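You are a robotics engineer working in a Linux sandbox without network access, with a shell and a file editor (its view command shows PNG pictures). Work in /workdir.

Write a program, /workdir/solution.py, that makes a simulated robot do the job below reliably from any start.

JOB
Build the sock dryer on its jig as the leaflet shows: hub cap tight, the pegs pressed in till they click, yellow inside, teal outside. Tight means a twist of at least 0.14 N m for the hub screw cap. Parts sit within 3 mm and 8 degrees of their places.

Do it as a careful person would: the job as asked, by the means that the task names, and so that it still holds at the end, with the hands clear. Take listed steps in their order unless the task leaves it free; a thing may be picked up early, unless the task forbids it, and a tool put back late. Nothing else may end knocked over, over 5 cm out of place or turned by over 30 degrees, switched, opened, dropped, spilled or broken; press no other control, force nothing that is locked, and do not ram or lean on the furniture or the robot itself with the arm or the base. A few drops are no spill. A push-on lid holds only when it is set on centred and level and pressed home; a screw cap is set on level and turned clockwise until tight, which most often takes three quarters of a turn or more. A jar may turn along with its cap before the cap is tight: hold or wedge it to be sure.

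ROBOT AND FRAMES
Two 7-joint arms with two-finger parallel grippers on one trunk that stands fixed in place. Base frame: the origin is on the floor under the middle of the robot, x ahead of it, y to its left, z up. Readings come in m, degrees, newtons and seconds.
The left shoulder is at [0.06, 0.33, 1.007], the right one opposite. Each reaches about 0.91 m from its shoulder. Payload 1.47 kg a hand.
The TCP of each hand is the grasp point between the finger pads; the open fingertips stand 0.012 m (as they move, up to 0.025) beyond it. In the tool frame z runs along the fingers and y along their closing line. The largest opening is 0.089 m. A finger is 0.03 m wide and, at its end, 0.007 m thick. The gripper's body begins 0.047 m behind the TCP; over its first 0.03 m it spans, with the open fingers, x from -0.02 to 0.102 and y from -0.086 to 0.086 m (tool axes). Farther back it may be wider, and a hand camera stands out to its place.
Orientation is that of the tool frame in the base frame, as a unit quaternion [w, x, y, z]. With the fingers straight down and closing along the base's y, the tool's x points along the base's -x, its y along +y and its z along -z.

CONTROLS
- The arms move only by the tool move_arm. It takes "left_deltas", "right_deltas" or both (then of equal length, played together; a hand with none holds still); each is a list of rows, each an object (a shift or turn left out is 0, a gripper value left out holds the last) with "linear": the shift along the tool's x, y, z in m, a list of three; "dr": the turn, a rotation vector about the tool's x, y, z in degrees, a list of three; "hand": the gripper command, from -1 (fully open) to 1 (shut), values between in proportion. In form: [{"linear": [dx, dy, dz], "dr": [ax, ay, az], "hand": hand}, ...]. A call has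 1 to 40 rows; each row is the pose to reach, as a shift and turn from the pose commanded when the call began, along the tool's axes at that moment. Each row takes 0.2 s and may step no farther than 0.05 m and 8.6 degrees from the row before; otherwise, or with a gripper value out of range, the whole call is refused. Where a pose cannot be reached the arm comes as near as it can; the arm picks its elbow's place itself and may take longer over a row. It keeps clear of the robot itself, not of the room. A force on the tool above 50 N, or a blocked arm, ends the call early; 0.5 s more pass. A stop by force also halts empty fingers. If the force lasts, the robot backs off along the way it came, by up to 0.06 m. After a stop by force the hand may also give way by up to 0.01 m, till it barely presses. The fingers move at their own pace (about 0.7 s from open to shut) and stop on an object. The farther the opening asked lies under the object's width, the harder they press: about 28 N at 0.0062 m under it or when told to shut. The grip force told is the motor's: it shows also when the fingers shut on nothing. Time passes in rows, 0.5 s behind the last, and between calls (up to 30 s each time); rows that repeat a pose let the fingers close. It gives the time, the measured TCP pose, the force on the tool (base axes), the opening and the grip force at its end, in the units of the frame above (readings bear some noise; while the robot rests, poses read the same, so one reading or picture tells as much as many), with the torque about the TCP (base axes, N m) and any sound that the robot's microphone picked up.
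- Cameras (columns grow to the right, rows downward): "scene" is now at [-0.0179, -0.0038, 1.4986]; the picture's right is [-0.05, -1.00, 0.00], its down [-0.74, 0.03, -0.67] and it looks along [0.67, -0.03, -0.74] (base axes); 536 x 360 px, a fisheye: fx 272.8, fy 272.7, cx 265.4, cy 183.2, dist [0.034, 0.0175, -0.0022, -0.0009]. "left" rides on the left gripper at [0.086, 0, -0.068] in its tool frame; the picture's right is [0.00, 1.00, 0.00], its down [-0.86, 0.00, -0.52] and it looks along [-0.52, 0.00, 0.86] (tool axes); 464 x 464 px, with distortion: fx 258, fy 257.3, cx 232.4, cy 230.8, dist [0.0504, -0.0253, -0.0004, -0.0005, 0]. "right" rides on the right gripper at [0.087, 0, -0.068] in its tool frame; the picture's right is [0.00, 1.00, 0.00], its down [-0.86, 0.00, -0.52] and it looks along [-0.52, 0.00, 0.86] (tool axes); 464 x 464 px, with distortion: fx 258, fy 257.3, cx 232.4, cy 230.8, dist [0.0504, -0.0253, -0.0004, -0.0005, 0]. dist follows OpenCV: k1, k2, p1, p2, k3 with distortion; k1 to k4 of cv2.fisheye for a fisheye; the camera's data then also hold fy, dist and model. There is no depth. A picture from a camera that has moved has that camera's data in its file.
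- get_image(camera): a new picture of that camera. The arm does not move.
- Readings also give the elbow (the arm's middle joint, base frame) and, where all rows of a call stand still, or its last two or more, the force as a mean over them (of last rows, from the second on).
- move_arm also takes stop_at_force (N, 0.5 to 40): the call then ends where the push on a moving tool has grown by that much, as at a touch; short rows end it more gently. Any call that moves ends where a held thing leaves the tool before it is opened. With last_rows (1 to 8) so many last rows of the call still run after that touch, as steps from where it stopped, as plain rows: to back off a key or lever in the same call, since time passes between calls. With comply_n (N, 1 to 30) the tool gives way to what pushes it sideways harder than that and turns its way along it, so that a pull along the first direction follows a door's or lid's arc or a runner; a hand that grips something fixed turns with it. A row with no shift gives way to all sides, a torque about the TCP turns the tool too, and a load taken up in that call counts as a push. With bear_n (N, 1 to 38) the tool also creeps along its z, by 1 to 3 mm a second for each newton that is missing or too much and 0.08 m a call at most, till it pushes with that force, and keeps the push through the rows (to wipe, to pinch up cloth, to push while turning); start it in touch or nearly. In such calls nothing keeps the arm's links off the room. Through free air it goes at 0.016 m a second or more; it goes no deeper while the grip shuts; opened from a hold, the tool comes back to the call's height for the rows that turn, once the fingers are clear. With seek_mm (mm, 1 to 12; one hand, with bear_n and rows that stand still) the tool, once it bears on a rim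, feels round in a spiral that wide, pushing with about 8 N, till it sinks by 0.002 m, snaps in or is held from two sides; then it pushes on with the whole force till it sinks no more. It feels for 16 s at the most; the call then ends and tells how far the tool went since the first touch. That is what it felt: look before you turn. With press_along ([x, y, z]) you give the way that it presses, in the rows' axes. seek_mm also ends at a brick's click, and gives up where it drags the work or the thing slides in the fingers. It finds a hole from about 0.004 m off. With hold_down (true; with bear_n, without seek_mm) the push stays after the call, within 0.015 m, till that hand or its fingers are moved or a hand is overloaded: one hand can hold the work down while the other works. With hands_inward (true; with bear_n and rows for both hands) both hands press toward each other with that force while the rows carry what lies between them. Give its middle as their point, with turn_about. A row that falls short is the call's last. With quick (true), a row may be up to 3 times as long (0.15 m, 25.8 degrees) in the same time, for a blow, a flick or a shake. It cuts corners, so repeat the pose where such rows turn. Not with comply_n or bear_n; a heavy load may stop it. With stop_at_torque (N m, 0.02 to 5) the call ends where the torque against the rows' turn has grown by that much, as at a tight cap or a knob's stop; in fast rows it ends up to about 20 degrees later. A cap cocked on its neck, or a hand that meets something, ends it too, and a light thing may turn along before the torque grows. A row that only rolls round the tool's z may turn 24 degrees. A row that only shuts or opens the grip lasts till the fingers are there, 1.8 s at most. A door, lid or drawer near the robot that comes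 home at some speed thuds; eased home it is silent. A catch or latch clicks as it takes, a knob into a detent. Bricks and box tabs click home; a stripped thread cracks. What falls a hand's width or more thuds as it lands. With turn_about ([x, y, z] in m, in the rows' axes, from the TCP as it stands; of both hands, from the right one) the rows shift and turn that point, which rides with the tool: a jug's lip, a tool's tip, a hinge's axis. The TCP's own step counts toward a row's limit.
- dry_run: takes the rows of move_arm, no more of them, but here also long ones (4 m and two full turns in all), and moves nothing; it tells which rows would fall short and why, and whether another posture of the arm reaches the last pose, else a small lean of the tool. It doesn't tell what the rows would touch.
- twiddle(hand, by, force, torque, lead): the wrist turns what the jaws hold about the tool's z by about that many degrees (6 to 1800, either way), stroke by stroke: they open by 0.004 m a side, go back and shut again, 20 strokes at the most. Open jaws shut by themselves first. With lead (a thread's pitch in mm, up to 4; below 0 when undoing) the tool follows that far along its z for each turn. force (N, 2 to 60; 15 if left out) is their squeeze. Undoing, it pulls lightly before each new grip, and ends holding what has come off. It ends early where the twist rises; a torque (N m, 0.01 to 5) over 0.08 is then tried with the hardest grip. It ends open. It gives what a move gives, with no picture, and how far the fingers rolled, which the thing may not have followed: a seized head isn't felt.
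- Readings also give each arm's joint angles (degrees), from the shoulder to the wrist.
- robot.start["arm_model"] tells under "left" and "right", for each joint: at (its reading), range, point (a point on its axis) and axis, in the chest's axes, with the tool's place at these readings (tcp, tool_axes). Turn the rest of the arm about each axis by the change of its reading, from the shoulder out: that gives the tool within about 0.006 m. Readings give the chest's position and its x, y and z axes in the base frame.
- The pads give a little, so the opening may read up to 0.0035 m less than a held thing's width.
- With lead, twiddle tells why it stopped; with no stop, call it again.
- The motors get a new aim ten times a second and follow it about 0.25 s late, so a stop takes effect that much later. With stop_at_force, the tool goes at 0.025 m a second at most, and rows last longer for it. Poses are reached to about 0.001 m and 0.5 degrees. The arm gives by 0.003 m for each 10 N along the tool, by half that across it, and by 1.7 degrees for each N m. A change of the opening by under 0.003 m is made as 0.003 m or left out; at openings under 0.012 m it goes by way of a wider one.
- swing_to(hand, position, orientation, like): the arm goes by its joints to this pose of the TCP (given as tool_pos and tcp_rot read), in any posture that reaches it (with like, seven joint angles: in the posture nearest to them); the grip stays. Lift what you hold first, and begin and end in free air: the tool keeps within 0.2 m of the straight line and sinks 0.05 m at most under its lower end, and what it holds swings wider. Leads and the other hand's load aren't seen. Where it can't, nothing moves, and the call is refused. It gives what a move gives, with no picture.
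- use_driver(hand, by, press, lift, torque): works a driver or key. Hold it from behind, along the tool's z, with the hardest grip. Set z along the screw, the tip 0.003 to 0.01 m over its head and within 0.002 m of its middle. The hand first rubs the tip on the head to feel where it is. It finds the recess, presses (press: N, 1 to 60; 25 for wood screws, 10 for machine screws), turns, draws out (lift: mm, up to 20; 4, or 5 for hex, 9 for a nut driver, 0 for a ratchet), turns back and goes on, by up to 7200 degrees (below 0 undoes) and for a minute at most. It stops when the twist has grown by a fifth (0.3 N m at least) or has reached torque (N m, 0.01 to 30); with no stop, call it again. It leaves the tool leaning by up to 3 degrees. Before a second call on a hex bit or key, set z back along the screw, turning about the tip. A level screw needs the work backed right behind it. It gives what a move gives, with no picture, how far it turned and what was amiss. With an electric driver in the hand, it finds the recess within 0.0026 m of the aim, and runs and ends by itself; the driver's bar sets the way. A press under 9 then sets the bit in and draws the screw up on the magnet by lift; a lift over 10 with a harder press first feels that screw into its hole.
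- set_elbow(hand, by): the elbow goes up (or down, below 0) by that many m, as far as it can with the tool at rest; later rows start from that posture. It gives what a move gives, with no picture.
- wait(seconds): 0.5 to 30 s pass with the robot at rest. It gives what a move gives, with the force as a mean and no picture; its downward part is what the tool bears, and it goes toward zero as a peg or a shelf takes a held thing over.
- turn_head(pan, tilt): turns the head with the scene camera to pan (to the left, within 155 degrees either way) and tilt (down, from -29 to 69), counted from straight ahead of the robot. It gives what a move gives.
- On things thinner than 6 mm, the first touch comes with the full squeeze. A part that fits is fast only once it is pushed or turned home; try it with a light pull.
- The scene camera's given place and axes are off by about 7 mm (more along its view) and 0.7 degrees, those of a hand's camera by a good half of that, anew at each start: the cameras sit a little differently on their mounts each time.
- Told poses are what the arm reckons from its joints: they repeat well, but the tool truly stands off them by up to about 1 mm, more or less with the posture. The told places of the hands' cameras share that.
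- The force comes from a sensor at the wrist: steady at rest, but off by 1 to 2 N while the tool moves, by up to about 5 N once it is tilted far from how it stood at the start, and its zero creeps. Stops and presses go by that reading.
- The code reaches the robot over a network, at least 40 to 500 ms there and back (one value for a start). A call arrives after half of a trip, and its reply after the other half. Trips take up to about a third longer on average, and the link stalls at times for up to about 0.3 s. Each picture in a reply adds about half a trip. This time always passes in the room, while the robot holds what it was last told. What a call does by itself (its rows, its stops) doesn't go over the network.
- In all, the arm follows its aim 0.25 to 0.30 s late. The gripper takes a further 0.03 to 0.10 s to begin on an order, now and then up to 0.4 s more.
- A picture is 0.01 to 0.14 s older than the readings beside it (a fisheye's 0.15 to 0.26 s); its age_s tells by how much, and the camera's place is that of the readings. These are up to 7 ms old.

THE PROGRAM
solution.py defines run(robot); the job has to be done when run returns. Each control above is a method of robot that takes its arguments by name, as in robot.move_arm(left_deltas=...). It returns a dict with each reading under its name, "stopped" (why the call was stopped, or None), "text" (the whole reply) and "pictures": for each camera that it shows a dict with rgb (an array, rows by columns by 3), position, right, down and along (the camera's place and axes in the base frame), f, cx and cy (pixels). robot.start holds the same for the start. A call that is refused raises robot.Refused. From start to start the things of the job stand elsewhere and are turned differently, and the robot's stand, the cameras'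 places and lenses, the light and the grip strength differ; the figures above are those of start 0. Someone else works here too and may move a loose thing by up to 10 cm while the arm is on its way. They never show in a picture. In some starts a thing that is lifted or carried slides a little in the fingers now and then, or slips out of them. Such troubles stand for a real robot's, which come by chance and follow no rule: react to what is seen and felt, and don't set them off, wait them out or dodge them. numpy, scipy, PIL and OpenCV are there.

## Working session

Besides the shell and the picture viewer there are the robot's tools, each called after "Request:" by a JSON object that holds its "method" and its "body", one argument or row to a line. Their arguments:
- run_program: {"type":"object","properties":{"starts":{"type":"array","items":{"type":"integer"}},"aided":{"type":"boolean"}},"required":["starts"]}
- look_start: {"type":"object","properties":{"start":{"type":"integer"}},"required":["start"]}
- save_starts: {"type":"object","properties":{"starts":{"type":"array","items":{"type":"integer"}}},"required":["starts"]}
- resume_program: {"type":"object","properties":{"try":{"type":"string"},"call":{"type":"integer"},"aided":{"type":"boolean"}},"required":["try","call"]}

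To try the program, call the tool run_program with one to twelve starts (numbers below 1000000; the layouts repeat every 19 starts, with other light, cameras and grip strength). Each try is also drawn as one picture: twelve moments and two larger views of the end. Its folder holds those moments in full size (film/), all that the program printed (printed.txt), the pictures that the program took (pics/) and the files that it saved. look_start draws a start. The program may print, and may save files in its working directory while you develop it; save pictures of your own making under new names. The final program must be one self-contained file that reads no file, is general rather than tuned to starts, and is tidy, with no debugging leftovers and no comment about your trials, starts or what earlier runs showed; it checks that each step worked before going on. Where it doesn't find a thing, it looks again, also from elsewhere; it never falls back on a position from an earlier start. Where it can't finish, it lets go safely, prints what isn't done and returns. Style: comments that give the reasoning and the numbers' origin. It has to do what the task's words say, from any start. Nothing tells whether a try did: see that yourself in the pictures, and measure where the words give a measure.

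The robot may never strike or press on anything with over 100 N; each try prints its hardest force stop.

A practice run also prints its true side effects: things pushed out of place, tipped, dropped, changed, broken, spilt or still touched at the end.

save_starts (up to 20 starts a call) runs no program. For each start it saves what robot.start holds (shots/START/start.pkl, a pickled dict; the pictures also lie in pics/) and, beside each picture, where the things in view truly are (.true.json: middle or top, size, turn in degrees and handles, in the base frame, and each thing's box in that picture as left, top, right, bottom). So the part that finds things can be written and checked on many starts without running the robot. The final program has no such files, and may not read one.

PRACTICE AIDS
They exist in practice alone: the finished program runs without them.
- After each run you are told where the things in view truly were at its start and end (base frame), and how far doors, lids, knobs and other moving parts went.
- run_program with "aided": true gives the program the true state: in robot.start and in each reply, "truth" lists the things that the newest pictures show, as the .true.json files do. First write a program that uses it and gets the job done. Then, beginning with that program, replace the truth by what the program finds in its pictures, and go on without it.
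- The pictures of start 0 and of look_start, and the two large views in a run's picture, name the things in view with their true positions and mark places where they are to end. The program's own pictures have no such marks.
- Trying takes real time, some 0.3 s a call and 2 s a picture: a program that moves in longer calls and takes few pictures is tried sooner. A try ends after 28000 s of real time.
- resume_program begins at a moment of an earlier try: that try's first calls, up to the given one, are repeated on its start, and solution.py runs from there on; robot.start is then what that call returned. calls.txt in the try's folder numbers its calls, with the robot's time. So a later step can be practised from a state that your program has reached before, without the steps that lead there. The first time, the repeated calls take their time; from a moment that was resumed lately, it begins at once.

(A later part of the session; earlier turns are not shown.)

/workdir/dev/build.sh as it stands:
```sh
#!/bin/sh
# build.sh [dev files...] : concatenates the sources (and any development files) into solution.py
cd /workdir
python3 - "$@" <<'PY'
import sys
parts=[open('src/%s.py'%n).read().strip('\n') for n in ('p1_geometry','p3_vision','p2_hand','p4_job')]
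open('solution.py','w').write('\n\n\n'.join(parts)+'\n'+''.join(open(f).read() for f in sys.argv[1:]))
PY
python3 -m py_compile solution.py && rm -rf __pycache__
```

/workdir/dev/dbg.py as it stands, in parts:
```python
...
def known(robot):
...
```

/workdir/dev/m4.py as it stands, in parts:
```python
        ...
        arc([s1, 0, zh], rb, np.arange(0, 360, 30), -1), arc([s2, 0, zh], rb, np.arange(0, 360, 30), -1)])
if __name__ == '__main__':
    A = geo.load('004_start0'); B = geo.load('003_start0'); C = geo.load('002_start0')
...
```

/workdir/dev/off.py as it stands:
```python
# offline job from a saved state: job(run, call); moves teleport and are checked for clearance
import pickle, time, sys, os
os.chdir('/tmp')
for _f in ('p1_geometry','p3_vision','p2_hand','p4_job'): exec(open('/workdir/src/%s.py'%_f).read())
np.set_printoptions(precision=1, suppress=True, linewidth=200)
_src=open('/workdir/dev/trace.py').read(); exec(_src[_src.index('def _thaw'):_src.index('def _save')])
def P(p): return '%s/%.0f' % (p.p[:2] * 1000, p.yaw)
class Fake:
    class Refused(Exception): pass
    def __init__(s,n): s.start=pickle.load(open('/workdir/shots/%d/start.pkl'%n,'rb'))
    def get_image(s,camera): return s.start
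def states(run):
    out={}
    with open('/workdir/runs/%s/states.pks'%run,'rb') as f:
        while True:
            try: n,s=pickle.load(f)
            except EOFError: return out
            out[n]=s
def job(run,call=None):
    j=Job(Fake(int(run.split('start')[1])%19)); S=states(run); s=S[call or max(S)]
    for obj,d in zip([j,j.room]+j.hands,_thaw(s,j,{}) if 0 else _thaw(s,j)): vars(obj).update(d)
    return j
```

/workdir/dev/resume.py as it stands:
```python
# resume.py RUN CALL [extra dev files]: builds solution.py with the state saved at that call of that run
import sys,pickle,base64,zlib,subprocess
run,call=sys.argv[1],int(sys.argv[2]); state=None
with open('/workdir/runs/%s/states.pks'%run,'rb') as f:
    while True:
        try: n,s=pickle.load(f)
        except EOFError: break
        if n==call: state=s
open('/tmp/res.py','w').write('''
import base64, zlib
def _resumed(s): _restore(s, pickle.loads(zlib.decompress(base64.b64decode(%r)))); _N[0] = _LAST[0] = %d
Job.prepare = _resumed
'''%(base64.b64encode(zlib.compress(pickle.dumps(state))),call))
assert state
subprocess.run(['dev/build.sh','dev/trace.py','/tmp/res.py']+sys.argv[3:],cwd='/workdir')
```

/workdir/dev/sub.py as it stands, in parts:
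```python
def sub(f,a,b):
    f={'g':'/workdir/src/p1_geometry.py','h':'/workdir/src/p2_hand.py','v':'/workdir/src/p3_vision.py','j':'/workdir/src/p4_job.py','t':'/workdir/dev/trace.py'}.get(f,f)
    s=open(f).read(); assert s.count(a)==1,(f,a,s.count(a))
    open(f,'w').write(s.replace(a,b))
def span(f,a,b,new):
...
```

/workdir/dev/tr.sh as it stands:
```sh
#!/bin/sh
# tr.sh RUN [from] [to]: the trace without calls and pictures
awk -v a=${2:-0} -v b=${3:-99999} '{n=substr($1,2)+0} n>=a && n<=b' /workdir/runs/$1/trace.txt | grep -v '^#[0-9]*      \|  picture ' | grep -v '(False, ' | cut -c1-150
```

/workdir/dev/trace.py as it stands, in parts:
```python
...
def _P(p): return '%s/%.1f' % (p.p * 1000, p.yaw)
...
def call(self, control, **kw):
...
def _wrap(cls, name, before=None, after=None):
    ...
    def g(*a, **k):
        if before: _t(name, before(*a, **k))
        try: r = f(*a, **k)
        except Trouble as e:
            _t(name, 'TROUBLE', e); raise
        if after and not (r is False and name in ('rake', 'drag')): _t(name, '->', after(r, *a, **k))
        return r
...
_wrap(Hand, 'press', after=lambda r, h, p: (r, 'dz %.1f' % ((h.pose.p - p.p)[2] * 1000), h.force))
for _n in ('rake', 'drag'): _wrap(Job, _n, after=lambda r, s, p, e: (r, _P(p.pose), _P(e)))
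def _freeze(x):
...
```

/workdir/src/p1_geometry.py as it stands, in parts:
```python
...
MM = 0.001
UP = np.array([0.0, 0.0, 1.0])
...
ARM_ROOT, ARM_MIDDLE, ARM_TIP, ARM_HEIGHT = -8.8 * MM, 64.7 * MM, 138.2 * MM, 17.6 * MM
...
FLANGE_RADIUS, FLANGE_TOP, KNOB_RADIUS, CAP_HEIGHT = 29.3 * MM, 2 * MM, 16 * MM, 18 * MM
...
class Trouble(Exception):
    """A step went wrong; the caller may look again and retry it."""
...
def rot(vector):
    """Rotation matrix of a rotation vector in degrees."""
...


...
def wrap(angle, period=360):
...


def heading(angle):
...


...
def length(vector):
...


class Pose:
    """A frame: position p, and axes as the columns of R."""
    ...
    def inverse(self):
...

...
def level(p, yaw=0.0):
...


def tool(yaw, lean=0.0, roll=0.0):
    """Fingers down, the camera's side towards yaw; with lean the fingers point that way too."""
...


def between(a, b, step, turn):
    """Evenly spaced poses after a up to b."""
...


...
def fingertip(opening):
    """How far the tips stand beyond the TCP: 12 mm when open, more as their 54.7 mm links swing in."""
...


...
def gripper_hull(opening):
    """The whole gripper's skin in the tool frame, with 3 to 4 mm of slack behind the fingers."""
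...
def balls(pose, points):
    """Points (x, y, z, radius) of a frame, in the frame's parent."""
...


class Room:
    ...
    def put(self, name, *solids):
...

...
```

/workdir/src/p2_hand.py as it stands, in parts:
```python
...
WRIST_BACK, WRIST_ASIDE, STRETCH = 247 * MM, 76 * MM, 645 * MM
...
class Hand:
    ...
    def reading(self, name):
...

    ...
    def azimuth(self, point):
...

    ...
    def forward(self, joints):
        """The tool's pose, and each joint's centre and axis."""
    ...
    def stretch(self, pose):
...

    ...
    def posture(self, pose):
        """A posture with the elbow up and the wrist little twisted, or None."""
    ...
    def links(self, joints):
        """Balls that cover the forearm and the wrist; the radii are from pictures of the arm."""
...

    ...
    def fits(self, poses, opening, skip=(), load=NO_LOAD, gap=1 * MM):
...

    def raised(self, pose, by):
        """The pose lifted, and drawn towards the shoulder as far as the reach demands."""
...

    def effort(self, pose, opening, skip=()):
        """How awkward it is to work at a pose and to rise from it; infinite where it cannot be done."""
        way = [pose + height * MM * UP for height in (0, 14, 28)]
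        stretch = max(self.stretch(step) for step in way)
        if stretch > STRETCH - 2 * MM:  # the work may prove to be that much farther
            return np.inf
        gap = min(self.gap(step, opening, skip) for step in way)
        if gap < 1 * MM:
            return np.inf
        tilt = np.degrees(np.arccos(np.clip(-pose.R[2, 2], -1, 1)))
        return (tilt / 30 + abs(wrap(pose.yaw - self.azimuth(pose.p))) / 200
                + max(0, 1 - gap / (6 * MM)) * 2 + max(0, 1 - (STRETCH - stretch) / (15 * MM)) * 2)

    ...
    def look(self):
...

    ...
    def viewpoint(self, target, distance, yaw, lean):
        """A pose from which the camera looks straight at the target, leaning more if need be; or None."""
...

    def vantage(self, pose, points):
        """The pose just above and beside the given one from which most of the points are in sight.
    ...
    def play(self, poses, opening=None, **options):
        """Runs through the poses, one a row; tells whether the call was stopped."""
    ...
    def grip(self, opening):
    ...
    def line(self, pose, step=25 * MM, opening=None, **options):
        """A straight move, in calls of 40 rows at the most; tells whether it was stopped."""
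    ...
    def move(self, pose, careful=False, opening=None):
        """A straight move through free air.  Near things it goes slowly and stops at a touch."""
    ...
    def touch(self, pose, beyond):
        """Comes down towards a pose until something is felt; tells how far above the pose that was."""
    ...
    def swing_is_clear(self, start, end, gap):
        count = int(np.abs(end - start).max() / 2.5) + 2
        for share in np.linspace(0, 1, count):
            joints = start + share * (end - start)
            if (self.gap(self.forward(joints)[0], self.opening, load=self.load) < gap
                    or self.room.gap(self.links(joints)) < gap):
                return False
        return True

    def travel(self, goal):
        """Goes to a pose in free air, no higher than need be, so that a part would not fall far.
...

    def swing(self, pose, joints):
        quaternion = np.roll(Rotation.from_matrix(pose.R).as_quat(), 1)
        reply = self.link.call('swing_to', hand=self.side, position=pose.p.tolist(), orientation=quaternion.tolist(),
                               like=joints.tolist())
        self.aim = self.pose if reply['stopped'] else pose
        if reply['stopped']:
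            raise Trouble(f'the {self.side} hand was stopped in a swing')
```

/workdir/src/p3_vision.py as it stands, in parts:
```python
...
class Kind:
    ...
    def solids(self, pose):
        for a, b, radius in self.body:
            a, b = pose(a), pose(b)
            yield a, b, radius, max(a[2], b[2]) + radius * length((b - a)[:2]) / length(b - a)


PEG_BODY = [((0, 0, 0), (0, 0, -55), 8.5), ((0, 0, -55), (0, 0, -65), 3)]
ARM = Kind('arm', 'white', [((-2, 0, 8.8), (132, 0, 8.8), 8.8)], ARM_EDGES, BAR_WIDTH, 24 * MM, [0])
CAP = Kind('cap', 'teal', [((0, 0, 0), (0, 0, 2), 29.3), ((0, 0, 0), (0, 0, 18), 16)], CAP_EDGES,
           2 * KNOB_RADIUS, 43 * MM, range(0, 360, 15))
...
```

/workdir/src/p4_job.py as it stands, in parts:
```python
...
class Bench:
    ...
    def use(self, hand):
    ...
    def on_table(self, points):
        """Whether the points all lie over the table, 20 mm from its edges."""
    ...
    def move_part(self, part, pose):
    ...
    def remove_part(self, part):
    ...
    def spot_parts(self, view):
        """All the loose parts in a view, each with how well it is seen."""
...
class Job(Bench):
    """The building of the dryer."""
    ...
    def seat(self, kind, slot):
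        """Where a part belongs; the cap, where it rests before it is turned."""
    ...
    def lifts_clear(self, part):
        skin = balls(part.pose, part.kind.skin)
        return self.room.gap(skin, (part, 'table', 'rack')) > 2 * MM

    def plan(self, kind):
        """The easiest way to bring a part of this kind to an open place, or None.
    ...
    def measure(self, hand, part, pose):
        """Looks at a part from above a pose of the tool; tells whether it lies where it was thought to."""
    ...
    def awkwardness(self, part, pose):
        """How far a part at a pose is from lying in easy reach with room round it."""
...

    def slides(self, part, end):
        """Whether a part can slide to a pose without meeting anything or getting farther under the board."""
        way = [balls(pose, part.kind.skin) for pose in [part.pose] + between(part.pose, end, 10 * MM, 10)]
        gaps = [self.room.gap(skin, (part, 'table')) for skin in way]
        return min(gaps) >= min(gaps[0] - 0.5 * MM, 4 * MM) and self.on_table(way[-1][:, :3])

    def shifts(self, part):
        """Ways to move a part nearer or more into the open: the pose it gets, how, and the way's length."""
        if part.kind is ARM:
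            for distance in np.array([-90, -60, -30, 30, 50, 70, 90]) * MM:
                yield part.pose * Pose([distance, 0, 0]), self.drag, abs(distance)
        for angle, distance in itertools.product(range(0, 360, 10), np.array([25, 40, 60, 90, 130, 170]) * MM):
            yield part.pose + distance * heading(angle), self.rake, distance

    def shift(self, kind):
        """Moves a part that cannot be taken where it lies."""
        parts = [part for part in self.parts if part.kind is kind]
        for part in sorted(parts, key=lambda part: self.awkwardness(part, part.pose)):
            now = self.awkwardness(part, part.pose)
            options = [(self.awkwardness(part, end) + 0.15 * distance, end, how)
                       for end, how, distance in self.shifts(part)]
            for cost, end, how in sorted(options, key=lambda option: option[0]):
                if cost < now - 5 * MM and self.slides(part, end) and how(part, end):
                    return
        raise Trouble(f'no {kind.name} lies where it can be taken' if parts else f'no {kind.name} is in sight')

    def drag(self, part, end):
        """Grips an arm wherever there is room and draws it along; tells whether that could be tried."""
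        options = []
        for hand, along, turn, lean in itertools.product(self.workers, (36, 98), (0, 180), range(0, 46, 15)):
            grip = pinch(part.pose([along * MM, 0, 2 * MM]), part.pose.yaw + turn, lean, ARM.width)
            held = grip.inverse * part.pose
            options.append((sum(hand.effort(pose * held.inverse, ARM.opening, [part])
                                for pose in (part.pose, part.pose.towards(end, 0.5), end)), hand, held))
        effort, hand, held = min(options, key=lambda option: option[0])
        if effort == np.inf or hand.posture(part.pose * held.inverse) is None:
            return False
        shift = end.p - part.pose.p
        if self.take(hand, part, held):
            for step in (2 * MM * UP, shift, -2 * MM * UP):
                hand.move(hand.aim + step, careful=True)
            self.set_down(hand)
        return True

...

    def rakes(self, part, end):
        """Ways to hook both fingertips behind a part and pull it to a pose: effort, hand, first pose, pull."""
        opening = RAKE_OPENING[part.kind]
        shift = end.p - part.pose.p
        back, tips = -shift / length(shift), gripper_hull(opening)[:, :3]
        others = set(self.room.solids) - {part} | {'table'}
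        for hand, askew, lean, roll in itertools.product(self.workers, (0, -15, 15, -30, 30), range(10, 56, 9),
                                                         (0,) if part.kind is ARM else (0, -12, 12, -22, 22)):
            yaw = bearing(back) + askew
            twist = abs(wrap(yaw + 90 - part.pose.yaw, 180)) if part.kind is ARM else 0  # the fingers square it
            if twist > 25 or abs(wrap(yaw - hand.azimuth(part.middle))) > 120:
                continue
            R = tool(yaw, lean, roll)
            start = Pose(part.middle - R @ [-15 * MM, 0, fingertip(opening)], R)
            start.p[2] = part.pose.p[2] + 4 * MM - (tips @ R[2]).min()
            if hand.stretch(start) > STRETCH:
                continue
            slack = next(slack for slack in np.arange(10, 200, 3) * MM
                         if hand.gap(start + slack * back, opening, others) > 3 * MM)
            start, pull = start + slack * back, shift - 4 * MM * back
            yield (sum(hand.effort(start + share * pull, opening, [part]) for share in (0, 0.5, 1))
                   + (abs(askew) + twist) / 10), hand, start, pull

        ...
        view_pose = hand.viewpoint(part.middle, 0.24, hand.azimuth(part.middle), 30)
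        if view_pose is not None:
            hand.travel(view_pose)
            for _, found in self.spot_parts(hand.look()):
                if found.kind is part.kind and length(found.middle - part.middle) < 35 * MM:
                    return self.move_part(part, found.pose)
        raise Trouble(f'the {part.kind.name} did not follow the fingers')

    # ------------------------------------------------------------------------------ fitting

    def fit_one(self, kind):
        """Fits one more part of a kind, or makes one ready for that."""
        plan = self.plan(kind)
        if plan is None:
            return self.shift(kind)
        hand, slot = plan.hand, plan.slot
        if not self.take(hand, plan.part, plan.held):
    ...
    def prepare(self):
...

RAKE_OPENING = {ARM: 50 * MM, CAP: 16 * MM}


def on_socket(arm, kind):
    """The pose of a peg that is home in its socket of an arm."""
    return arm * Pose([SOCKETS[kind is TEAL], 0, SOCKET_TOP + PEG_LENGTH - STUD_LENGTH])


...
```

View /tmp/v.png

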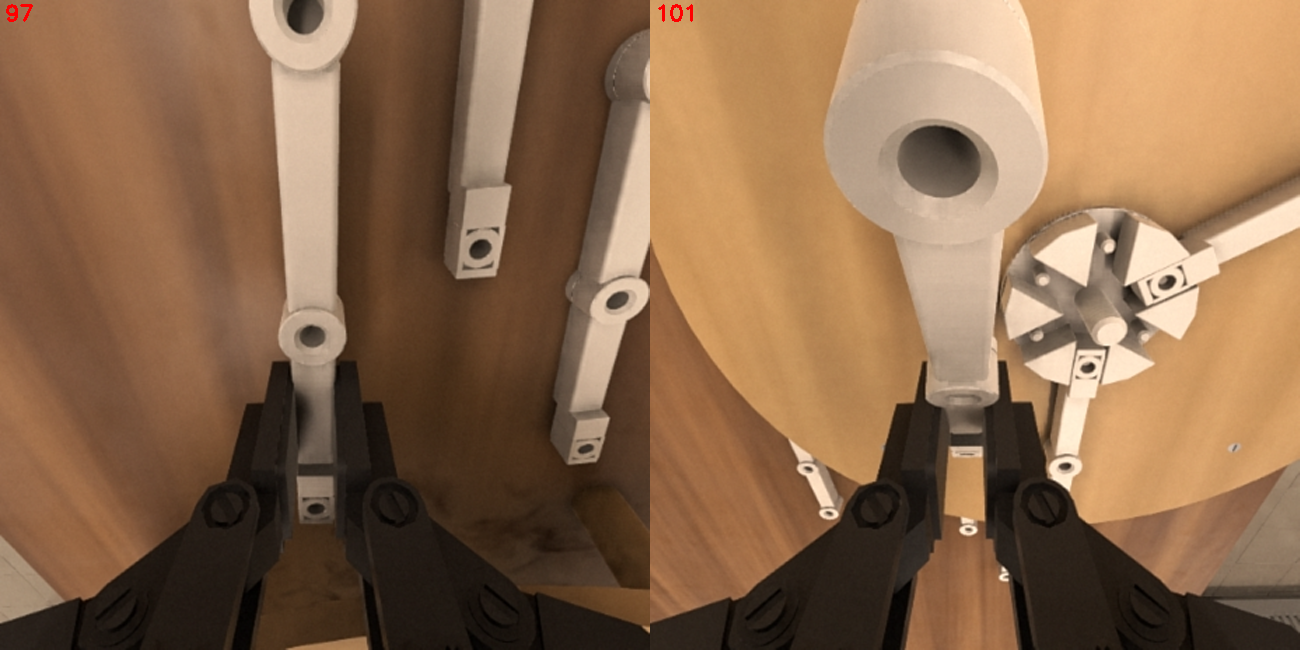

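```bash
cd /workdir
cat > /tmp/e.py <<'E'
exec(open('/workdir/dev/sub.py').read())
sub('v','''            a, b = pose(a), pose(b)
            yield a, b, radius, max(a[2], b[2]) + radius * length((b - a)[:2]) / length(b - a)
''','''            a, b = pose(a), pose(b)
            lying = radius * length((b - a)[:2]) / length(b - a)
            inset = 0.75 * lying * (b - a) / length(b - a)  # as the room's solids have round ends
            yield a + inset, b - inset, radius, max(a[2], b[2]) + lying
''')
sub('v',"[((-2, 0, 8.8), (132, 0, 8.8), 8.8)]","[((-8.8, 0, 8.8), (138.2, 0, 8.8), 8.8)]")
span('h','    def swing(self, pose, joints):',None,'''    def swing(self, pose, joints):
        """Swings by the joints, in parts where the tool would stray from the straight line by more than it may."""
        middle = (self.reading('joint angles') + joints) / 2
        halfway = self.forward(middle)[0]
        if length(halfway.p - (self.pose.p + pose.p) / 2) > 0.14:
            self.swing(halfway, middle)
        quaternion = np.roll(Rotation.from_matrix(pose.R).as_quat(), 1)
        reply = self.link.call('swing_to', hand=self.side, position=pose.p.tolist(), orientation=quaternion.tolist(),
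                               like=joints.tolist())
        self.aim = self.pose if reply['stopped'] else pose
        if reply['stopped']:
            raise Trouble(f'the {self.side} hand was stopped in a swing')
''')
sub('h','''        count = int(np.abs(end - start).max() / 2.5) + 2
        for share in np.linspace(0, 1, count):
            joints = start + share * (end - start)
            if (self.gap(self.forward(joints)[0], self.opening, load=self.load) < gap
                    or self.room.gap(self.links(joints)) < gap):
                return False
''','''        lowest = min(self.forward(joints)[0].p[2] for joints in (start, end)) - 35 * MM  # a swing may sink by 50
        for joints in np.linspace(start, end, int(np.abs(end - start).max() / 2.5) + 2):
            pose = self.forward(joints)[0]
            if (pose.p[2] < lowest or self.gap(pose, self.opening, load=self.load) < gap
                    or self.room.gap(self.links(joints)) < gap):
                return False
''')
span('j','    def slides(self, part, end):','    def drag(self','''    def slides(self, part, end):
        """Whether a part can slide to a pose without meeting anything or getting farther under the board."""
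        way = [balls(pose, part.kind.skin) for pose in [part.pose] + between(part.pose, end, 10 * MM, 5)]
        gaps = [self.room.gap(skin, (part, 'table')) for skin in way]
        return min(gaps) >= min(gaps[0] - 0.5 * MM, 4 * MM) and self.on_table(way[-1][:, :3])

    def shifts(self, part):
        """Ways to move a part: the pose that it gets, how much the way counts against it, and the deed."""
        pose, pushers = part.pose, functools.cache(functools.partial(self.pushers, part))
        if part.kind is ARM:
            for distance in np.array([-90, -60, -30, 30, 50, 70, 90]) * MM:
                end = pose * Pose([distance, 0, 0])
                yield end, 0.1 * abs(distance), functools.partial(self.drag, part, end)
            # Pushed more aslant than this, an arm would slide along the fingers; pushed at an end, it swerves.
            pushes = [(along, pose.yaw + side + aslant, (25, 45, 70, 110, 150) if along == ARM_MIDDLE else (20, 35))
                      for along in ARM_MIDDLE + np.array([0, -30, 30, -60, 60]) * MM
                      for side in (90, -90) for aslant in range(-40, 41, 20)]
            pushes += [(ARM_MIDDLE, pose.yaw + turn, (25, 45, 60)) for turn in (0, 180)]
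        else:  # the round cap soon rolls off the fingers
            pushes = [(0, angle, (15, 30, 45)) for angle in range(0, 360, 15)]
        for along, angle, distances in pushes:
            for distance in np.array(distances) * MM:
                end = pushed(part, pose([along, 0, 0]), distance * heading(angle))
                yield (end, 0.15 * distance + 0.3 * abs(wrap(end.yaw - pose.yaw)) * MM,
                       functools.partial(self.push, part, end, pushers, along, angle, distance))

    def shift(self, kind):
        """Moves a part that cannot be taken where it lies, by the move that gains the most."""
        parts = [part for part in self.parts if part.kind is kind]
        options = []
        for part in parts:
            now = self.awkwardness(part, part.pose)
            for end, cost, deed in self.shifts(part):
                after = self.awkwardness(part, end) + cost
                # Where no move gains anything, the next best one still changes what there is to choose from.
                options.append((after > now - 5 * MM, now, after, part, end, deed))
        for *_, part, end, deed in sorted(options, key=lambda option: option[:3]):
            if self.slides(part, end) and deed():
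                return
        raise Trouble(f'no {kind.name} lies where it can be taken' if parts else f'no {kind.name} is in sight')

''')
span('j','    def rakes(self, part, end):','    # ------------------------------------------------------------------------------ fitting','''    def pushers(self, part, along, angle):
        """Poses of the shut fingers just behind a point of a part, for a push at an angle; the easiest first."""
        point, back, hull = part.pose([along, 0, 0]), -heading(angle), gripper_hull(0)[:, :3]
        others = set(self.room.solids) - {part} | {'table'}
        found = []
        for hand, askew, lean, spin in itertools.product(self.workers, (0, -20, 20, -45, 45), (0, 12, 24, 35, 45, 55),
                                                         (0, 90, -90)):
            R = tool(hand.azimuth(point) + askew, lean) @ rot(spin * UP)
            points = hull @ R.T
            lowest = points[:, 2].min()
            tips = points[points[:, 2] < lowest + 8 * MM].mean(0)
            pose = Pose(point - [*tips[:2], lowest - 3.5 * MM], R)  # they pass over the cap's flange
            for _ in range(30):
                gap = hand.gap(pose, 0, others) if hand.stretch(pose) < STRETCH else np.inf
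                if gap > 1.5 * MM:
                    break
                pose = pose + (2 * MM - gap) * back
            if 1.5 * MM < gap < np.inf:
                found.append((hand.effort(pose, 0, [part], rise=0) + abs(askew) / 90, hand, pose))
        return [way[1:] for way in sorted(found, key=lambda way: way[0]) if way[0] < np.inf]

    def push(self, part, end, pushers, along, angle, distance):
        """Pushes a part with the shut fingers; tells whether that could be tried."""
        way = (distance + 2 * MM) * heading(angle)
        for hand, start in pushers(along, angle):
            poses = between(start, start + way, 12 * MM, 1) + [hand.raised(start + share * way, 30 * MM) for share in (0, 1)]
            if hand.fits(poses, 0, [part], gap=2 * MM) and all(hand.posture(pose) is not None for pose in poses[-3:]):
                break
        else:
            return False
        self.use(hand).grip(0)
        before = part.pose
        if self.measure(hand, part, start):
            start = start + (part.pose([along, 0, 0]) - before([along, 0, 0]))
            hand.travel(hand.raised(start, 30 * MM))
            hand.move(hand.raised(start, 0), careful=True)
            hand.line(start + way, 5 * MM, stop_at_force=10)  # leaning fingers also press the part onto the table
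            hand.move(hand.raised(hand.pose + -3 * MM * heading(angle), 30 * MM))
            self.find_again(hand, part, end)
        return True

    def find_again(self, hand, part, pose):
        """Looks from above for a part that should now lie about at a pose."""
        self.move_part(part, pose)
        view_pose = hand.viewpoint(part.middle, 0.26, hand.azimuth(part.middle), 30)
        if view_pose is not None:
            hand.travel(view_pose)
            for _, found in self.spot_parts(hand.look()):
                nearest = min(self.parts, key=lambda known: length(known.middle - found.middle))
                if nearest is part and found.kind is part.kind:
                    return self.move_part(part, found.pose)
        raise Trouble(f'the {part.kind.name} did not follow the fingers')

''')
span('j','RAKE_OPENING = ','def on_socket','''def pushed(part, point, way):
    """The pose of a part that a finger has pushed at a point without slipping: off its middle, it turns too."""
    pose, middle = part.pose, part.pose.inverse(part.middle)
    inertia = (ARM_TIP - ARM_ROOT) ** 2 / 12  # of an even rod, for each kilogram
    point = pose.inverse(point)
    for _ in range(5):
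        lever = (pose(point) - pose(middle)) * [1, 1, 0]
        turn = np.degrees(np.cross(lever, way / 5)[2] / (inertia + lever @ lever))
        pose = level(pose(point) + way / 5, turn) * Pose(-pose(point)) * pose
    return pose


''')
sub('h','''    def effort(self, pose, opening, skip=()):
        """How awkward it is to work at a pose and to rise from it; infinite where it cannot be done."""
        way = [pose + height * MM * UP for height in (0, 14, 28)]
''','''    def effort(self, pose, opening, skip=(), rise=28 * MM):
        """How awkward it is to work at a pose and to rise from it; infinite where it cannot be done."""
        way = [pose + height * UP for height in {0, rise / 2, rise}]
''')
sub('j',"self.room.gap(skin, (part, 'table', 'rack')) > 2 * MM","self.room.gap(skin, (part, 'table', 'rack')) > 3 * MM")
sub('t',"for _n in ('rake', 'drag'): _wrap(Job, _n, after=lambda r, s, p, e: (r, _P(p.pose), _P(e)))","for _n in ('push', 'drag'): _wrap(Job, _n, after=lambda r, s, p, e, *a: (r, _P(p.pose), _P(e), a[1:]))")
sub('t',"('rake', 'drag')): _t","('push', 'drag')): _t")
E
python3 /tmp/e.py
cat > dev/t10.py <<'E'
exec(open('/workdir/dev/off.py').read())
def teleport(j):
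    "shifts happen as planned"
    def push(part,end,pushers,along,angle,distance):
        way=(distance+2*MM)*heading(angle)
        for hand,start in pushers(along,angle):
            poses = between(start, start + way, 12 * MM, 1) + [hand.raised(start + share * way, 30 * MM) for share in (0, 1)]
            if hand.fits(poses, 0, [part], gap=2 * MM) and all(hand.posture(pose) is not None for pose in poses[-3:]): break
        else: return False
        hand.vantage(start,part.pose(part.kind.edges[:,:3]))
        print('  push',P(part.pose),'->',P(end),'at %.0f dir %.0f by %.0f tilt %.0f yaw %.0f'%(along/MM,wrap(angle),distance/MM,np.degrees(np.arccos(-start.R[2,2])),start.yaw),end=''); j.move_part(part,end); return True
    j.push=push
    def take(hand,part,held): j._t=True; return False
    j.take=take; drag=j.drag
    def d(part,end):
        r=drag(part,end)
        if r: print('  drag',P(part.pose),'->',P(end),end=''); j.move_part(part,end)
        return r
    j.drag=d
def clear(j,kind):
    teleport(j)
    for i in range(14):
        if not any(p.kind is kind for p in j.parts): return True
        t=time.time(); pl=j.plan(kind)
        if pl: j.remove_part(pl.part); j.open[kind].remove(pl.slot); j.room.put((kind,pl.slot),*kind.solids(j.seat(kind,pl.slot))); continue
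        try: j.shift(kind); print(' %.0fs'%(time.time()-t))
        except Trouble as e: print('  FAIL',e,'%.0fs'%(time.time()-t)); return False
    print('  LOOP')
if __name__=='__main__':
  for run,kind in (('020_start39',ARM),('020_start52',ARM),('020_start56',CAP)):
    j=job(run); print(run,[P(p.pose) for p in j.parts if p.kind is kind]); clear(j,kind)
E
python3 dev/t10.py
```

```text
020_start39 ['[949.2 197.4]/111']
  push [949.2 197.4]/111 -> [939.8 209.3]/102 at 125 dir 61 by 20 tilt 35 yaw -1 0s
  push [939.8 209.3]/102 -> [932.4 222.5]/92 at 125 dir 52 by 20 tilt 45 yaw 0 0s
  push [932.4 222.5]/92 -> [927.2 236.8]/83 at 125 dir 42 by 20 tilt 45 yaw 1 0s
  push [927.2 236.8]/83 -> [924.3 225.7]/73 at 95 dir -47 by 20 tilt 55 yaw 0 1s
  push [924.3 225.7]/73 -> [935.9 208.7]/82 at 5 dir -57 by 20 tilt 55 yaw -7 1s
  FAIL no arm lies where it can be taken 1s
020_start52 ['[822.5 240.1]/80', '[775.5 201.6]/86']
  push [775.5 201.6]/86 -> [696.3 277.9]/86 at 65 dir 136 by 110 tilt 12 yaw 85 0s
  push [822.5 240.1]/80 -> [692.9 315.6]/80 at 65 dir 150 by 150 tilt 24 yaw -2 0s
020_start56 ['[ 874.6 -130.5]/0']
  push [ 874.6 -130.5]/0 -> [ 878.5 -116. ]/0 at 0 dir 75 by 15 tilt 35 yaw -56 1s
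  push [ 878.5 -116. ]/0 -> [ 867.9 -105.4]/0 at 0 dir 135 by 15 tilt 55 yaw 35 1s
  FAIL no cap lies where it can be taken 1s
```

```bash
cd /workdir; cat > /tmp/t.py <<'E'
exec(open('/workdir/dev/off.py').read())
def why(j,part,along,angle,opts):
    point, back, hull = part.pose([along, 0, 0]), -heading(angle), gripper_hull(0)[:, :3]
    others = set(j.room.solids) - {part} | {'table'}
    hand=min(j.workers,key=lambda h:length(h.shoulder-point))
    for askew,lean,spin in opts:
        R = tool(hand.azimuth(point) + askew, lean) @ rot(spin * UP)
        points = hull @ R.T; lowest = points[:, 2].min()
        tips = points[points[:, 2] < lowest + 8 * MM].mean(0)
        pose = Pose(point - [*tips[:2], lowest - 3.5 * MM], R); sl=0
        for _ in range(30):
            gap = hand.gap(pose, 0, others)
            if gap > 1.5 * MM: break
            pose = pose + (2 * MM - gap) * back; sl+=2*MM-gap
        gs={getattr(n,'kind',None) and n.kind.name or n: hand.gap(pose,0,set(j.room.solids)-{n}|{'table'}) for n in j.room.solids if n is not part}
        n=min(gs,key=gs.get)
        print('%.0f'%(along/MM),angle,(askew,lean,spin),'slack %.0f stretch %.0f'%(sl/MM,hand.stretch(pose)/MM),n,'%.0f'%(gs[n]/MM),'lowest is tip',hull[points[:,2].argmin()]*1000)
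j=job('020_start39'); part=[p for p in j.parts if p.kind is ARM][0]
for along in (ARM_MIDDLE,0.095,0.125): why(j,part,along,201,[(0,45,0),(0,55,0),(0,60,0),(0,45,90)])
j=job('020_start56'); part=[p for p in j.parts if p.kind is CAP][0]
print(j.hub.p)
for ang in (210,240,270): why(j,part,0,ang,[(0,45,0),(-20,45,0),(0,45,90),(0,55,90),(-20,45,90)])
E
python3 /tmp/t.py
```

```text
65 201 (0, 45, 0) slack 27 stretch 671 leaflet 31 lowest is tip [-15.    0.   23.9]
65 201 (0, 55, 0) slack 28 stretch 660 jig 40 lowest is tip [-15.    0.   23.9]
65 201 (0, 60, 0) slack 36 stretch 669 jig 40 lowest is tip [-15.    0.   23.9]
65 201 (0, 45, 90) slack 37 stretch 677 leaflet 37 lowest is tip [-15.    7.   23.9]
95 201 (0, 45, 0) slack 27 stretch 659 jig 40 lowest is tip [-15.    0.   23.9]
95 201 (0, 55, 0) slack 28 stretch 648 jig 40 lowest is tip [-15.    0.   23.9]
95 201 (0, 60, 0) slack 36 stretch 657 jig 40 lowest is tip [-15.    0.   23.9]
95 201 (0, 45, 90) slack 37 stretch 665 jig 40 lowest is tip [-15.    7.   23.9]
125 201 (0, 45, 0) slack 27 stretch 647 jig 40 lowest is tip [-15.    0.   23.9]
125 201 (0, 55, 0) slack 28 stretch 637 jig 40 lowest is tip [-15.    0.   23.9]
125 201 (0, 60, 0) slack 36 stretch 646 jig 40 lowest is tip [-15.    0.   23.9]
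125 201 (0, 45, 90) slack 37 stretch 654 jig 40 lowest is tip [-15.    7.   23.9]
[0.7 0.  0.8]
0 210 (0, 45, 0) slack 31 stretch 647 jig -17 lowest is tip [-15.    0.   23.9]
0 210 (-20, 45, 0) slack 35 stretch 658 jig -30 lowest is tip [-15.    0.   23.9]
0 210 (0, 45, 90) slack 42 stretch 654 jig -15 lowest is tip [-15.    7.   23.9]
0 210 (0, 55, 90) slack 79 stretch 715 jig -13 lowest is tip [-10.  57. -45.]
0 210 (-20, 45, 90) slack 45 stretch 666 jig -31 lowest is tip [-15.    7.   23.9]
0 240 (0, 45, 0) slack 35 stretch 641 jig -27 lowest is tip [-15.    0.   23.9]
0 240 (-20, 45, 0) slack 36 stretch 650 jig -40 lowest is tip [-15.    0.   23.9]
0 240 (0, 45, 90) slack 43 stretch 645 jig -30 lowest is tip [-15.    7.   23.9]
0 240 (0, 55, 90) slack 63 stretch 685 jig -33 lowest is tip [-10.  57. -45.]
0 240 (-20, 45, 90) slack 41 stretch 652 jig -40 lowest is tip [-15.    7.   23.9]
0 270 (0, 45, 0) slack 36 stretch 626 jig -34 lowest is tip [-15.    0.   23.9]
0 270 (-20, 45, 0) slack 36 stretch 636 jig -40 lowest is tip [-15.    0.   23.9]
0 270 (0, 45, 90) slack 43 stretch 626 jig -40 lowest is tip [-15.    7.   23.9]
0 270 (0, 55, 90) slack 33 stretch 650 jig -33 lowest is tip [-10.  57. -45.]
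0 270 (-20, 45, 90) slack 45 stretch 636 jig -51 lowest is tip [-15.    7.   23.9]
```

```bash
cd /workdir; cat > /tmp/t.py <<'E'
exec(open('/workdir/dev/off.py').read())
def why(j,part,along,angle):
    point, back, hull = part.pose([along, 0, 0]), -heading(angle), gripper_hull(0)[:, :3]
    others = set(j.room.solids) - {part} | {'table'}
    hand=min(j.workers,key=lambda h:length(h.shoulder-point)); out=[]
    for askew,lean,spin,h in itertools.product((-20,0,10,20,30,45),(24,35,45,50,55),range(-90,91,30),(3.5,9.5,13)):
        R = tool(hand.azimuth(point) + askew, lean) @ rot(spin * UP)
        points = hull @ R.T; lowest = points[:, 2].min()
        tips = points[points[:, 2] < lowest + 4 * MM].mean(0)
        pose = Pose(point - [*tips[:2], lowest - h * MM], R); sl=0
        for _ in range(30):
            gap = hand.gap(pose, 0, others)
            if gap > 0: break
            pose = pose + (0.5 * MM - gap) * back; sl+=.5*MM-gap
        m=min(hand.gap(pose,0,[part,'table'])/MM,643-hand.stretch(pose)/MM)
        out.append((round(m),askew,lean,spin,h,round(sl/MM)))
    print(angle,sorted(out)[::-1][:5])
j=job('020_start56'); part=[p for p in j.parts if p.kind is CAP][0]
for ang in (180,210,240,270,300): why(j,part,0,ang)
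j=job('020_start39'); part=[p for p in j.parts if p.kind is ARM][0]
for along in (ARM_MIDDLE,0.095,0.125): why(j,part,along,201)
E
python3 /tmp/t.py
```

```text
180 [(11, 20, 55, 0, 13, 25), (10, 20, 50, 30, 13, 18), (8, 20, 45, -60, 13, 17), (8, 10, 45, 30, 13, 16), (7, 20, 50, -60, 13, 19)]
210 [(4, 20, 50, 30, 13, 23), (3, 30, 55, 0, 13, 23), (3, 30, 55, -30, 13, 24), (3, 30, 50, -60, 13, 22), (3, 20, 55, 30, 13, 23)]
240 [(4, 30, 45, -60, 13, 18), (3, 30, 50, 60, 13, 21), (2, 30, 50, -60, 13, 24), (1, 30, 45, 90, 13, 17), (0, 30, 55, 30, 13, 24)]
270 [(1, 30, 45, 60, 13, 18), (0, 30, 50, 60, 13, 17), (-1, 45, 55, -30, 13, 19), (-1, 45, 55, -60, 13, 30), (-2, 45, 55, -60, 9.5, 30)]
300 [(6, 45, 50, -60, 13, 22), (5, 45, 50, -60, 9.5, 22), (4, 30, 35, 90, 13, 31), (3, 45, 50, 90, 13, 32), (3, 30, 35, 90, 9.5, 32)]
201 [(-1, 0, 55, 60, 13, 14), (-1, 0, 55, -30, 13, 14), (-1, 0, 50, 60, 13, 10), (-2, 10, 55, -30, 13, 15), (-2, 0, 50, -30, 13, 9)]
201 [(12, 0, 50, 60, 13, 9), (11, 0, 55, 60, 13, 15), (11, 0, 55, -30, 13, 14), (11, 0, 50, -30, 13, 9), (10, 10, 55, -30, 13, 15)]
201 [(23, 0, 50, 60, 13, 9), (22, 0, 55, 60, 13, 15), (22, 0, 50, -30, 13, 9), (21, 10, 55, -30, 13, 15), (21, 10, 55, -60, 13, 17)]
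```

```bash
cd /workdir; cat > dev/e13.py <<'E'

def _exp(s):
    s.prepare()
    kind = CAP if not any(p.kind is ARM for p in s.parts) else ARM
    part = next(p for p in s.parts if p.kind is kind)
    hand = min(s.workers, key=lambda h: length(h.shoulder - part.middle))
    s.use(hand).grip(0)
    for askew, lean, angle, dist, aside in ([(20, 45, 290, 40, 0), (10, 35, 200, 30, 0)] if kind is CAP else [(0, 55, 180, 60, 4), (0, 35, 180, 40, 0), (0, 24, 90, 40, 0)]):
        point = part.pose([0, 0, CAP_HEIGHT]) if kind is CAP else part.pose([40 * MM, 0, 12.7 * MM]) if dist == 40 else part.pose([98 * MM, 0, 12.7 * MM])
        point = point - aside * MM * heading(angle)
        R = tool(hand.azimuth(point) + askew, lean)
        pose = Pose(point - R @ [-15 * MM, 0, fingertip(0)], R)
        print('gap', hand.gap(pose, 0, [part, 'table']), hand.stretch(pose))
        if not hand.fits([pose], 0, [part, 'table']): continue
        s.measure(hand, part, pose)
        hand.travel(hand.raised(pose, 25 * MM)); hand.move(pose + 5 * MM * UP, careful=True)
        print('touch', hand.touch(pose, 5 * MM), hand.force)
        start = hand.pose + -2 * MM * UP
        hand.play([start]); print('pressed', hand.force)
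        for k in (0.5, 1):
            hand.line(start + k * dist * MM * heading(angle), 5 * MM); print('drag', hand.pose.p * 1000, hand.force)
        hand.move(hand.raised(hand.aim, 30 * MM))
        before = part.pose; s.find_again(hand, part, part.pose + dist * MM * heading(angle))
        print('moved', (part.pose(before.inverse(point)) - point) * 1000, 'wanted', dist * heading(angle), 'turn', part.pose.yaw - before.yaw)
Job.build = _exp
E
dev/tr.sh 020_start56 | grep STATE | tail -2;  dev/tr.sh 020_start39 | grep STATE | tail -1; python3 dev/resume.py 020_start56 $(dev/tr.sh 020_start56 | grep STATE | tail -2 | head -1 | awk '{print $4}') dev/e13.py; head -3 runs/020_start56/calls.txt
```

```text
#233 fit_one STATE 232 cap t=342
#253 fit_one STATE 252 cap t=393
#254 fit_one STATE 253 arm t=399
1 0.0 s get_image
2 0.1 s get_image
3 3.9 s swing_to
```

Request:
{"method": "resume_program", "body": {
  "try": "020_start56",
  "call": 232
}}

```text
start 56: the program ran to its end; ended at 349 s after 5 calls; force stops 0; side effects: none; picture: runs/021_start56/film.png
truly, at the start (base frame, m): sock dryer arm middle [0.551, 0.301, 0.739], turned 69.0 degrees; sock dryer arm middle [0.622, 0.342, 0.739], turned 91.0 degrees; sock dryer arm middle [0.667, 0.329, 0.739], turned 90.0 degrees; sock dryer arm middle [0.716, 0.372, 0.739], turned 79.0 degrees; sock dryer arm middle [0.853, 0.345, 0.739], turned 90.0 degrees; sock dryer arm middle [0.778, 0.322, 0.739], turned 82.0 degrees; yellow sock peg middle [0.604, -0.228, 0.767], turned 0.0 degrees; teal sock peg middle [0.712, -0.228, 0.767], turned 0.0 degrees; yellow sock peg middle [0.604, -0.27, 0.767], turned 0.0 degrees; teal sock peg middle [0.712, -0.27, 0.767], turned 0.0 degrees;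 yellow sock peg middle [0.604, -0.312, 0.767], turned 0.0 degrees; teal sock peg middle [0.712, -0.312, 0.767], turned 0.0 degrees; yellow sock peg middle [0.658, -0.228, 0.767], turned 0.0 degrees; teal sock peg middle [0.766, -0.228, 0.767], turned 0.0 degrees; yellow sock peg middle [0.658, -0.27, 0.767], turned 0.0 degrees; teal sock peg middle [0.766, -0.27, 0.767], turned 0.0 degrees
truly, at the end (base frame, m): sock dryer arm middle [0.71, -0.06, 0.817], turned -90.0 degrees; sock dryer arm middle [0.788, 0.075, 0.817], turned 30.0 degrees; sock dryer arm middle [0.788, -0.015, 0.817], turned -30.0 degrees; sock dryer arm middle [0.711, 0.12, 0.817], turned 90.0 degrees; sock dryer arm middle [0.633, 0.075, 0.817], turned 150.0 degrees; sock dryer arm middle [0.633, -0.015, 0.817], turned -150.0 degrees; yellow sock peg middle [0.604, -0.228, 0.767], turned 0.0 degrees; teal sock peg middle [0.712, -0.228, 0.767], turned 0.0 degrees; yellow sock peg middle [0.604, -0.27, 0.767], turned 0.0 degrees; teal sock peg middle [0.712, -0.27, 0.767], turned 0.0 degrees; yellow sock peg middle [0.604, -0.312, 0.767], turned 0.0 degrees; teal sock peg middle [0.712, -0.312, 0.767], turned 0.0 degrees; yellow sock peg middle [0.658, -0.228, 0.767], turned 0.0 degrees; teal sock peg middle [0.766, -0.228, 0.767], turned 0.0 degrees; yellow sock peg middle [0.658, -0.27, 0.767], turned 0.0 degrees; teal sock peg middle [0.766, -0.27, 0.767], turned 0.0 degrees
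gap -0.002249718584664188 0.62198284454775
gap -0.005752186754473002 0.6395144976511502
```

```bash
cd /workdir; cat > dev/e13.py <<'E'

def _exp(s):
    s.prepare()
    kind = CAP if not any(p.kind is ARM for p in s.parts) else ARM
    part = next(p for p in s.parts if p.kind is kind)
    hand = min(s.workers, key=lambda h: length(h.shoulder - part.middle))
    s.use(hand).grip(0); hull = gripper_hull(0)[:, :3]
    for angle, dist, aside, along in ([(290, 40, -6, 0), (200, 20, 0, 0)] if kind is CAP else [(200, 60, 4, 85), (180, 60, 0, 45), (90, 40, 0, 45)]):
        point = part.pose([0, 0, CAP_HEIGHT]) if kind is CAP else part.pose([along * MM, 0, 12.7 * MM])
        point = point - aside * MM * heading(angle); ways = []
        for askew, lean, spin in itertools.product((0, 15, 30, -15), (0, 15, 25, 35, 45, 55), range(-90, 91, 30)):
            R = tool(hand.azimuth(point) + askew, lean) @ rot(spin * UP)
            z = hull @ R[2]; low = hull[z < z.min() + 1e-4].mean(0)
            pose = Pose(point - R @ low, R)
            ways.append((sum(hand.effort(pose + k * dist * MM * heading(angle), 0, [part], 10 * MM) for k in (0, .5, 1)) + abs(spin) / 300, askew, lean, spin, pose))
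        way = min(ways, key=lambda w: w[0]); pose = way[-1]; print(way[:4])
        if way[0] == np.inf: continue
        s.measure(hand, part, pose)
        hand.travel(hand.raised(pose, 25 * MM)); hand.move(pose + 5 * MM * UP, careful=True)
        print('touch', hand.touch(pose, 5 * MM), hand.force)
        start = hand.pose + -2 * MM * UP
        hand.play([start]); print('pressed', hand.force)
        for k in (0.5, 1):
            hand.line(start + k * dist * MM * heading(angle), 5 * MM); print('drag', hand.pose.p * 1000, hand.force)
        hand.move(hand.raised(hand.aim, 30 * MM))
        before = part.pose; s.find_again(hand, part, part.pose + dist * MM * heading(angle))
        print('moved', (part.pose(before.inverse(point)) - point) * 1000, 'wanted', dist * heading(angle), 'turn', part.pose.yaw - before.yaw)
Job.build = _exp
E
python3 dev/resume.py 020_start56 232 dev/e13.py
```

```text
(no output)
```

Request:
{"method": "resume_program", "body": {
  "try": "020_start56",
  "call": 232
}}

```text
start 56: the program ran to its end; ended at 393 s after 37 calls; force stops 0; side effects: none; picture: runs/022_start56/film.png
truly, at the start (base frame, m): sock dryer arm middle [0.551, 0.301, 0.739], turned 69.0 degrees; sock dryer arm middle [0.622, 0.342, 0.739], turned 91.0 degrees; sock dryer arm middle [0.667, 0.329, 0.739], turned 90.0 degrees; sock dryer arm middle [0.716, 0.372, 0.739], turned 79.0 degrees; sock dryer arm middle [0.853, 0.345, 0.739], turned 90.0 degrees; sock dryer arm middle [0.778, 0.322, 0.739], turned 82.0 degrees; yellow sock peg middle [0.604, -0.228, 0.767], turned 0.0 degrees; teal sock peg middle [0.712, -0.228, 0.767], turned 0.0 degrees; yellow sock peg middle [0.604, -0.27, 0.767], turned 0.0 degrees; teal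 sock peg middle [0.712, -0.27, 0.767], turned 0.0 degrees; yellow sock peg middle [0.604, -0.312, 0.767], turned 0.0 degrees; teal sock peg middle [0.712, -0.312, 0.767], turned 0.0 degrees; yellow sock peg middle [0.658, -0.228, 0.767], turned 0.0 degrees; teal sock peg middle [0.766, -0.228, 0.767], turned 0.0 degrees; yellow sock peg middle [0.658, -0.27, 0.767], turned 0.0 degrees; teal sock peg middle [0.766, -0.27, 0.767], turned 0.0 degrees
truly, at the end (base frame, m): sock dryer arm middle [0.71, -0.06, 0.817], turned -90.0 degrees; sock dryer arm middle [0.788, 0.075, 0.817], turned 30.0 degrees; sock dryer arm middle [0.788, -0.015, 0.817], turned -30.0 degrees; sock dryer arm middle [0.711, 0.12, 0.817], turned 90.0 degrees; sock dryer arm middle [0.633, 0.075, 0.817], turned 150.0 degrees; sock dryer arm middle [0.633, -0.015, 0.817], turned -150.0 degrees; yellow sock peg middle [0.604, -0.228, 0.767], turned 0.0 degrees; teal sock peg middle [0.712, -0.228, 0.767], turned 0.0 degrees; yellow sock peg middle [0.604, -0.27, 0.767], turned 0.0 degrees; teal sock peg middle [0.712, -0.27, 0.767], turned 0.0 degrees; yellow sock peg middle [0.604, -0.312, 0.767], turned 0.0 degrees; teal sock peg middle [0.712, -0.312, 0.767], turned 0.0 degrees; yellow sock peg middle [0.658, -0.228, 0.767], turned 0.0 degrees; teal sock peg middle [0.766, -0.228, 0.767], turned 0.0 degrees; yellow sock peg middle [0.658, -0.27, 0.767], turned 0.0 degrees; teal sock peg middle [0.766, -0.27, 0.767], turned 0.0 degrees
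(np.float64(5.460204782947286), 15, 45, 60)
touch 0.00036857670921641716 [0.8 0.7 1.4]
pressed [0.5 0.5 3.3]
drag [ 882.4 -166.1  773.8] [0.6 1.6 3.1]
drag [ 889.3 -185.4  773.8] [0.8 1.5 2.9]
moved [ 13.6 -35.1   0. ] wanted [ 13.7 -37.6   0. ] turn 0.0
(np.float64(5.171500108721071), 0, 45, 0)
touch 0.0021802116571687513 [1.  0.3 0.5]
pressed [0.5 0.5 2.6]
drag [ 872.2 -171.   776.8] [-0.2  0.2  4.1]
drag [ 863.4 -174.1  776.9] [-0.5 -0.1  4.5]
moved [-15.2  -4.8  -0. ] wanted [-18.8  -6.8   0. ] turn 0.0
```

```bash
cd /workdir; python3 dev/resume.py 020_start39 253 dev/e13.py
```

```text
(no output)
```

Request:
{"method": "resume_program", "body": {
  "try": "020_start39",
  "call": 253
}}

```text
start 39: the program ran to its end; ended at 417 s after 6 calls; force stops 0; side effects: none; picture: runs/023_start39/film.png
truly, at the start (base frame, m): sock dryer arm middle [0.528, 0.296, 0.739], turned 79.0 degrees; sock dryer arm middle [0.59, 0.328, 0.739], turned 84.0 degrees; sock dryer arm middle [0.641, 0.327, 0.739], turned 85.0 degrees; sock dryer arm middle [0.71, 0.342, 0.739], turned 70.0 degrees; sock dryer arm middle [0.783, 0.363, 0.739], turned 89.0 degrees; sock dryer arm middle [0.877, 0.336, 0.739], turned 109.0 degrees; yellow sock peg middle [0.604, -0.228, 0.767], turned 0.0 degrees; teal sock peg middle [0.712, -0.228, 0.767], turned 0.0 degrees; yellow sock peg middle [0.604, -0.27, 0.767], turned 0.0 degrees; teal sock peg middle [0.712, -0.27, 0.767], turned 0.0 degrees; yellow sock peg middle [0.604, -0.312, 0.767], turned 0.0 degrees; teal sock peg middle [0.712, -0.312, 0.767], turned 0.0 degrees; yellow sock peg middle [0.658, -0.228, 0.767], turned 0.0 degrees; teal sock peg middle [0.766, -0.228, 0.767], turned 0.0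 degrees; yellow sock peg middle [0.658, -0.27, 0.767], turned 0.0 degrees; teal sock peg middle [0.766, -0.27, 0.767], turned 0.0 degrees
truly, at the end (base frame, m): sock dryer arm middle [0.71, -0.058, 0.817], turned -90.0 degrees; sock dryer arm middle [0.788, 0.076, 0.817], turned 30.0 degrees; sock dryer arm middle [0.787, -0.014, 0.817], turned -31.0 degrees; sock dryer arm middle [0.711, 0.122, 0.817], turned 90.0 degrees; sock dryer arm middle [0.633, -0.014, 0.817], turned -150.0 degrees; sock dryer arm middle [0.877, 0.336, 0.739], turned 109.0 degrees; yellow sock peg middle [0.604, -0.228, 0.767], turned 0.0 degrees; yellow sock peg middle [0.604, -0.27, 0.767], turned 0.0 degrees; yellow sock peg middle [0.604, -0.312, 0.767], turned 0.0 degrees; teal sock peg middle [0.712, -0.312, 0.767], turned 0.0 degrees; yellow sock peg middle [0.658, -0.228, 0.767], turned 0.0 degrees; yellow sock peg middle [0.658, -0.27, 0.767], turned 0.0 degrees; yellow sock peg middle [0.658, -0.312, 0.767], turned 0.0 degrees; hub screw cap middle [0.882, -0.2, 0.739], turned -118.0 degrees; sock dryer hub middle [0.711, 0.031, 0.79], turned -90.0 degrees; sock dryer leaflet middle [1.082, 0.011, 0.863], turned -86.0 degrees
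(np.float64(5.51269741056393), 0, 55, 0)
Giving up, as the arm is not where it was.
```

```bash
cd /workdir; sed -i 's/^    kind = CAP if not/    s.survey()\n    kind = CAP if not/' dev/e13.py; python3 dev/resume.py 020_start39 253 dev/e13.py
```

```text
(no output)
```

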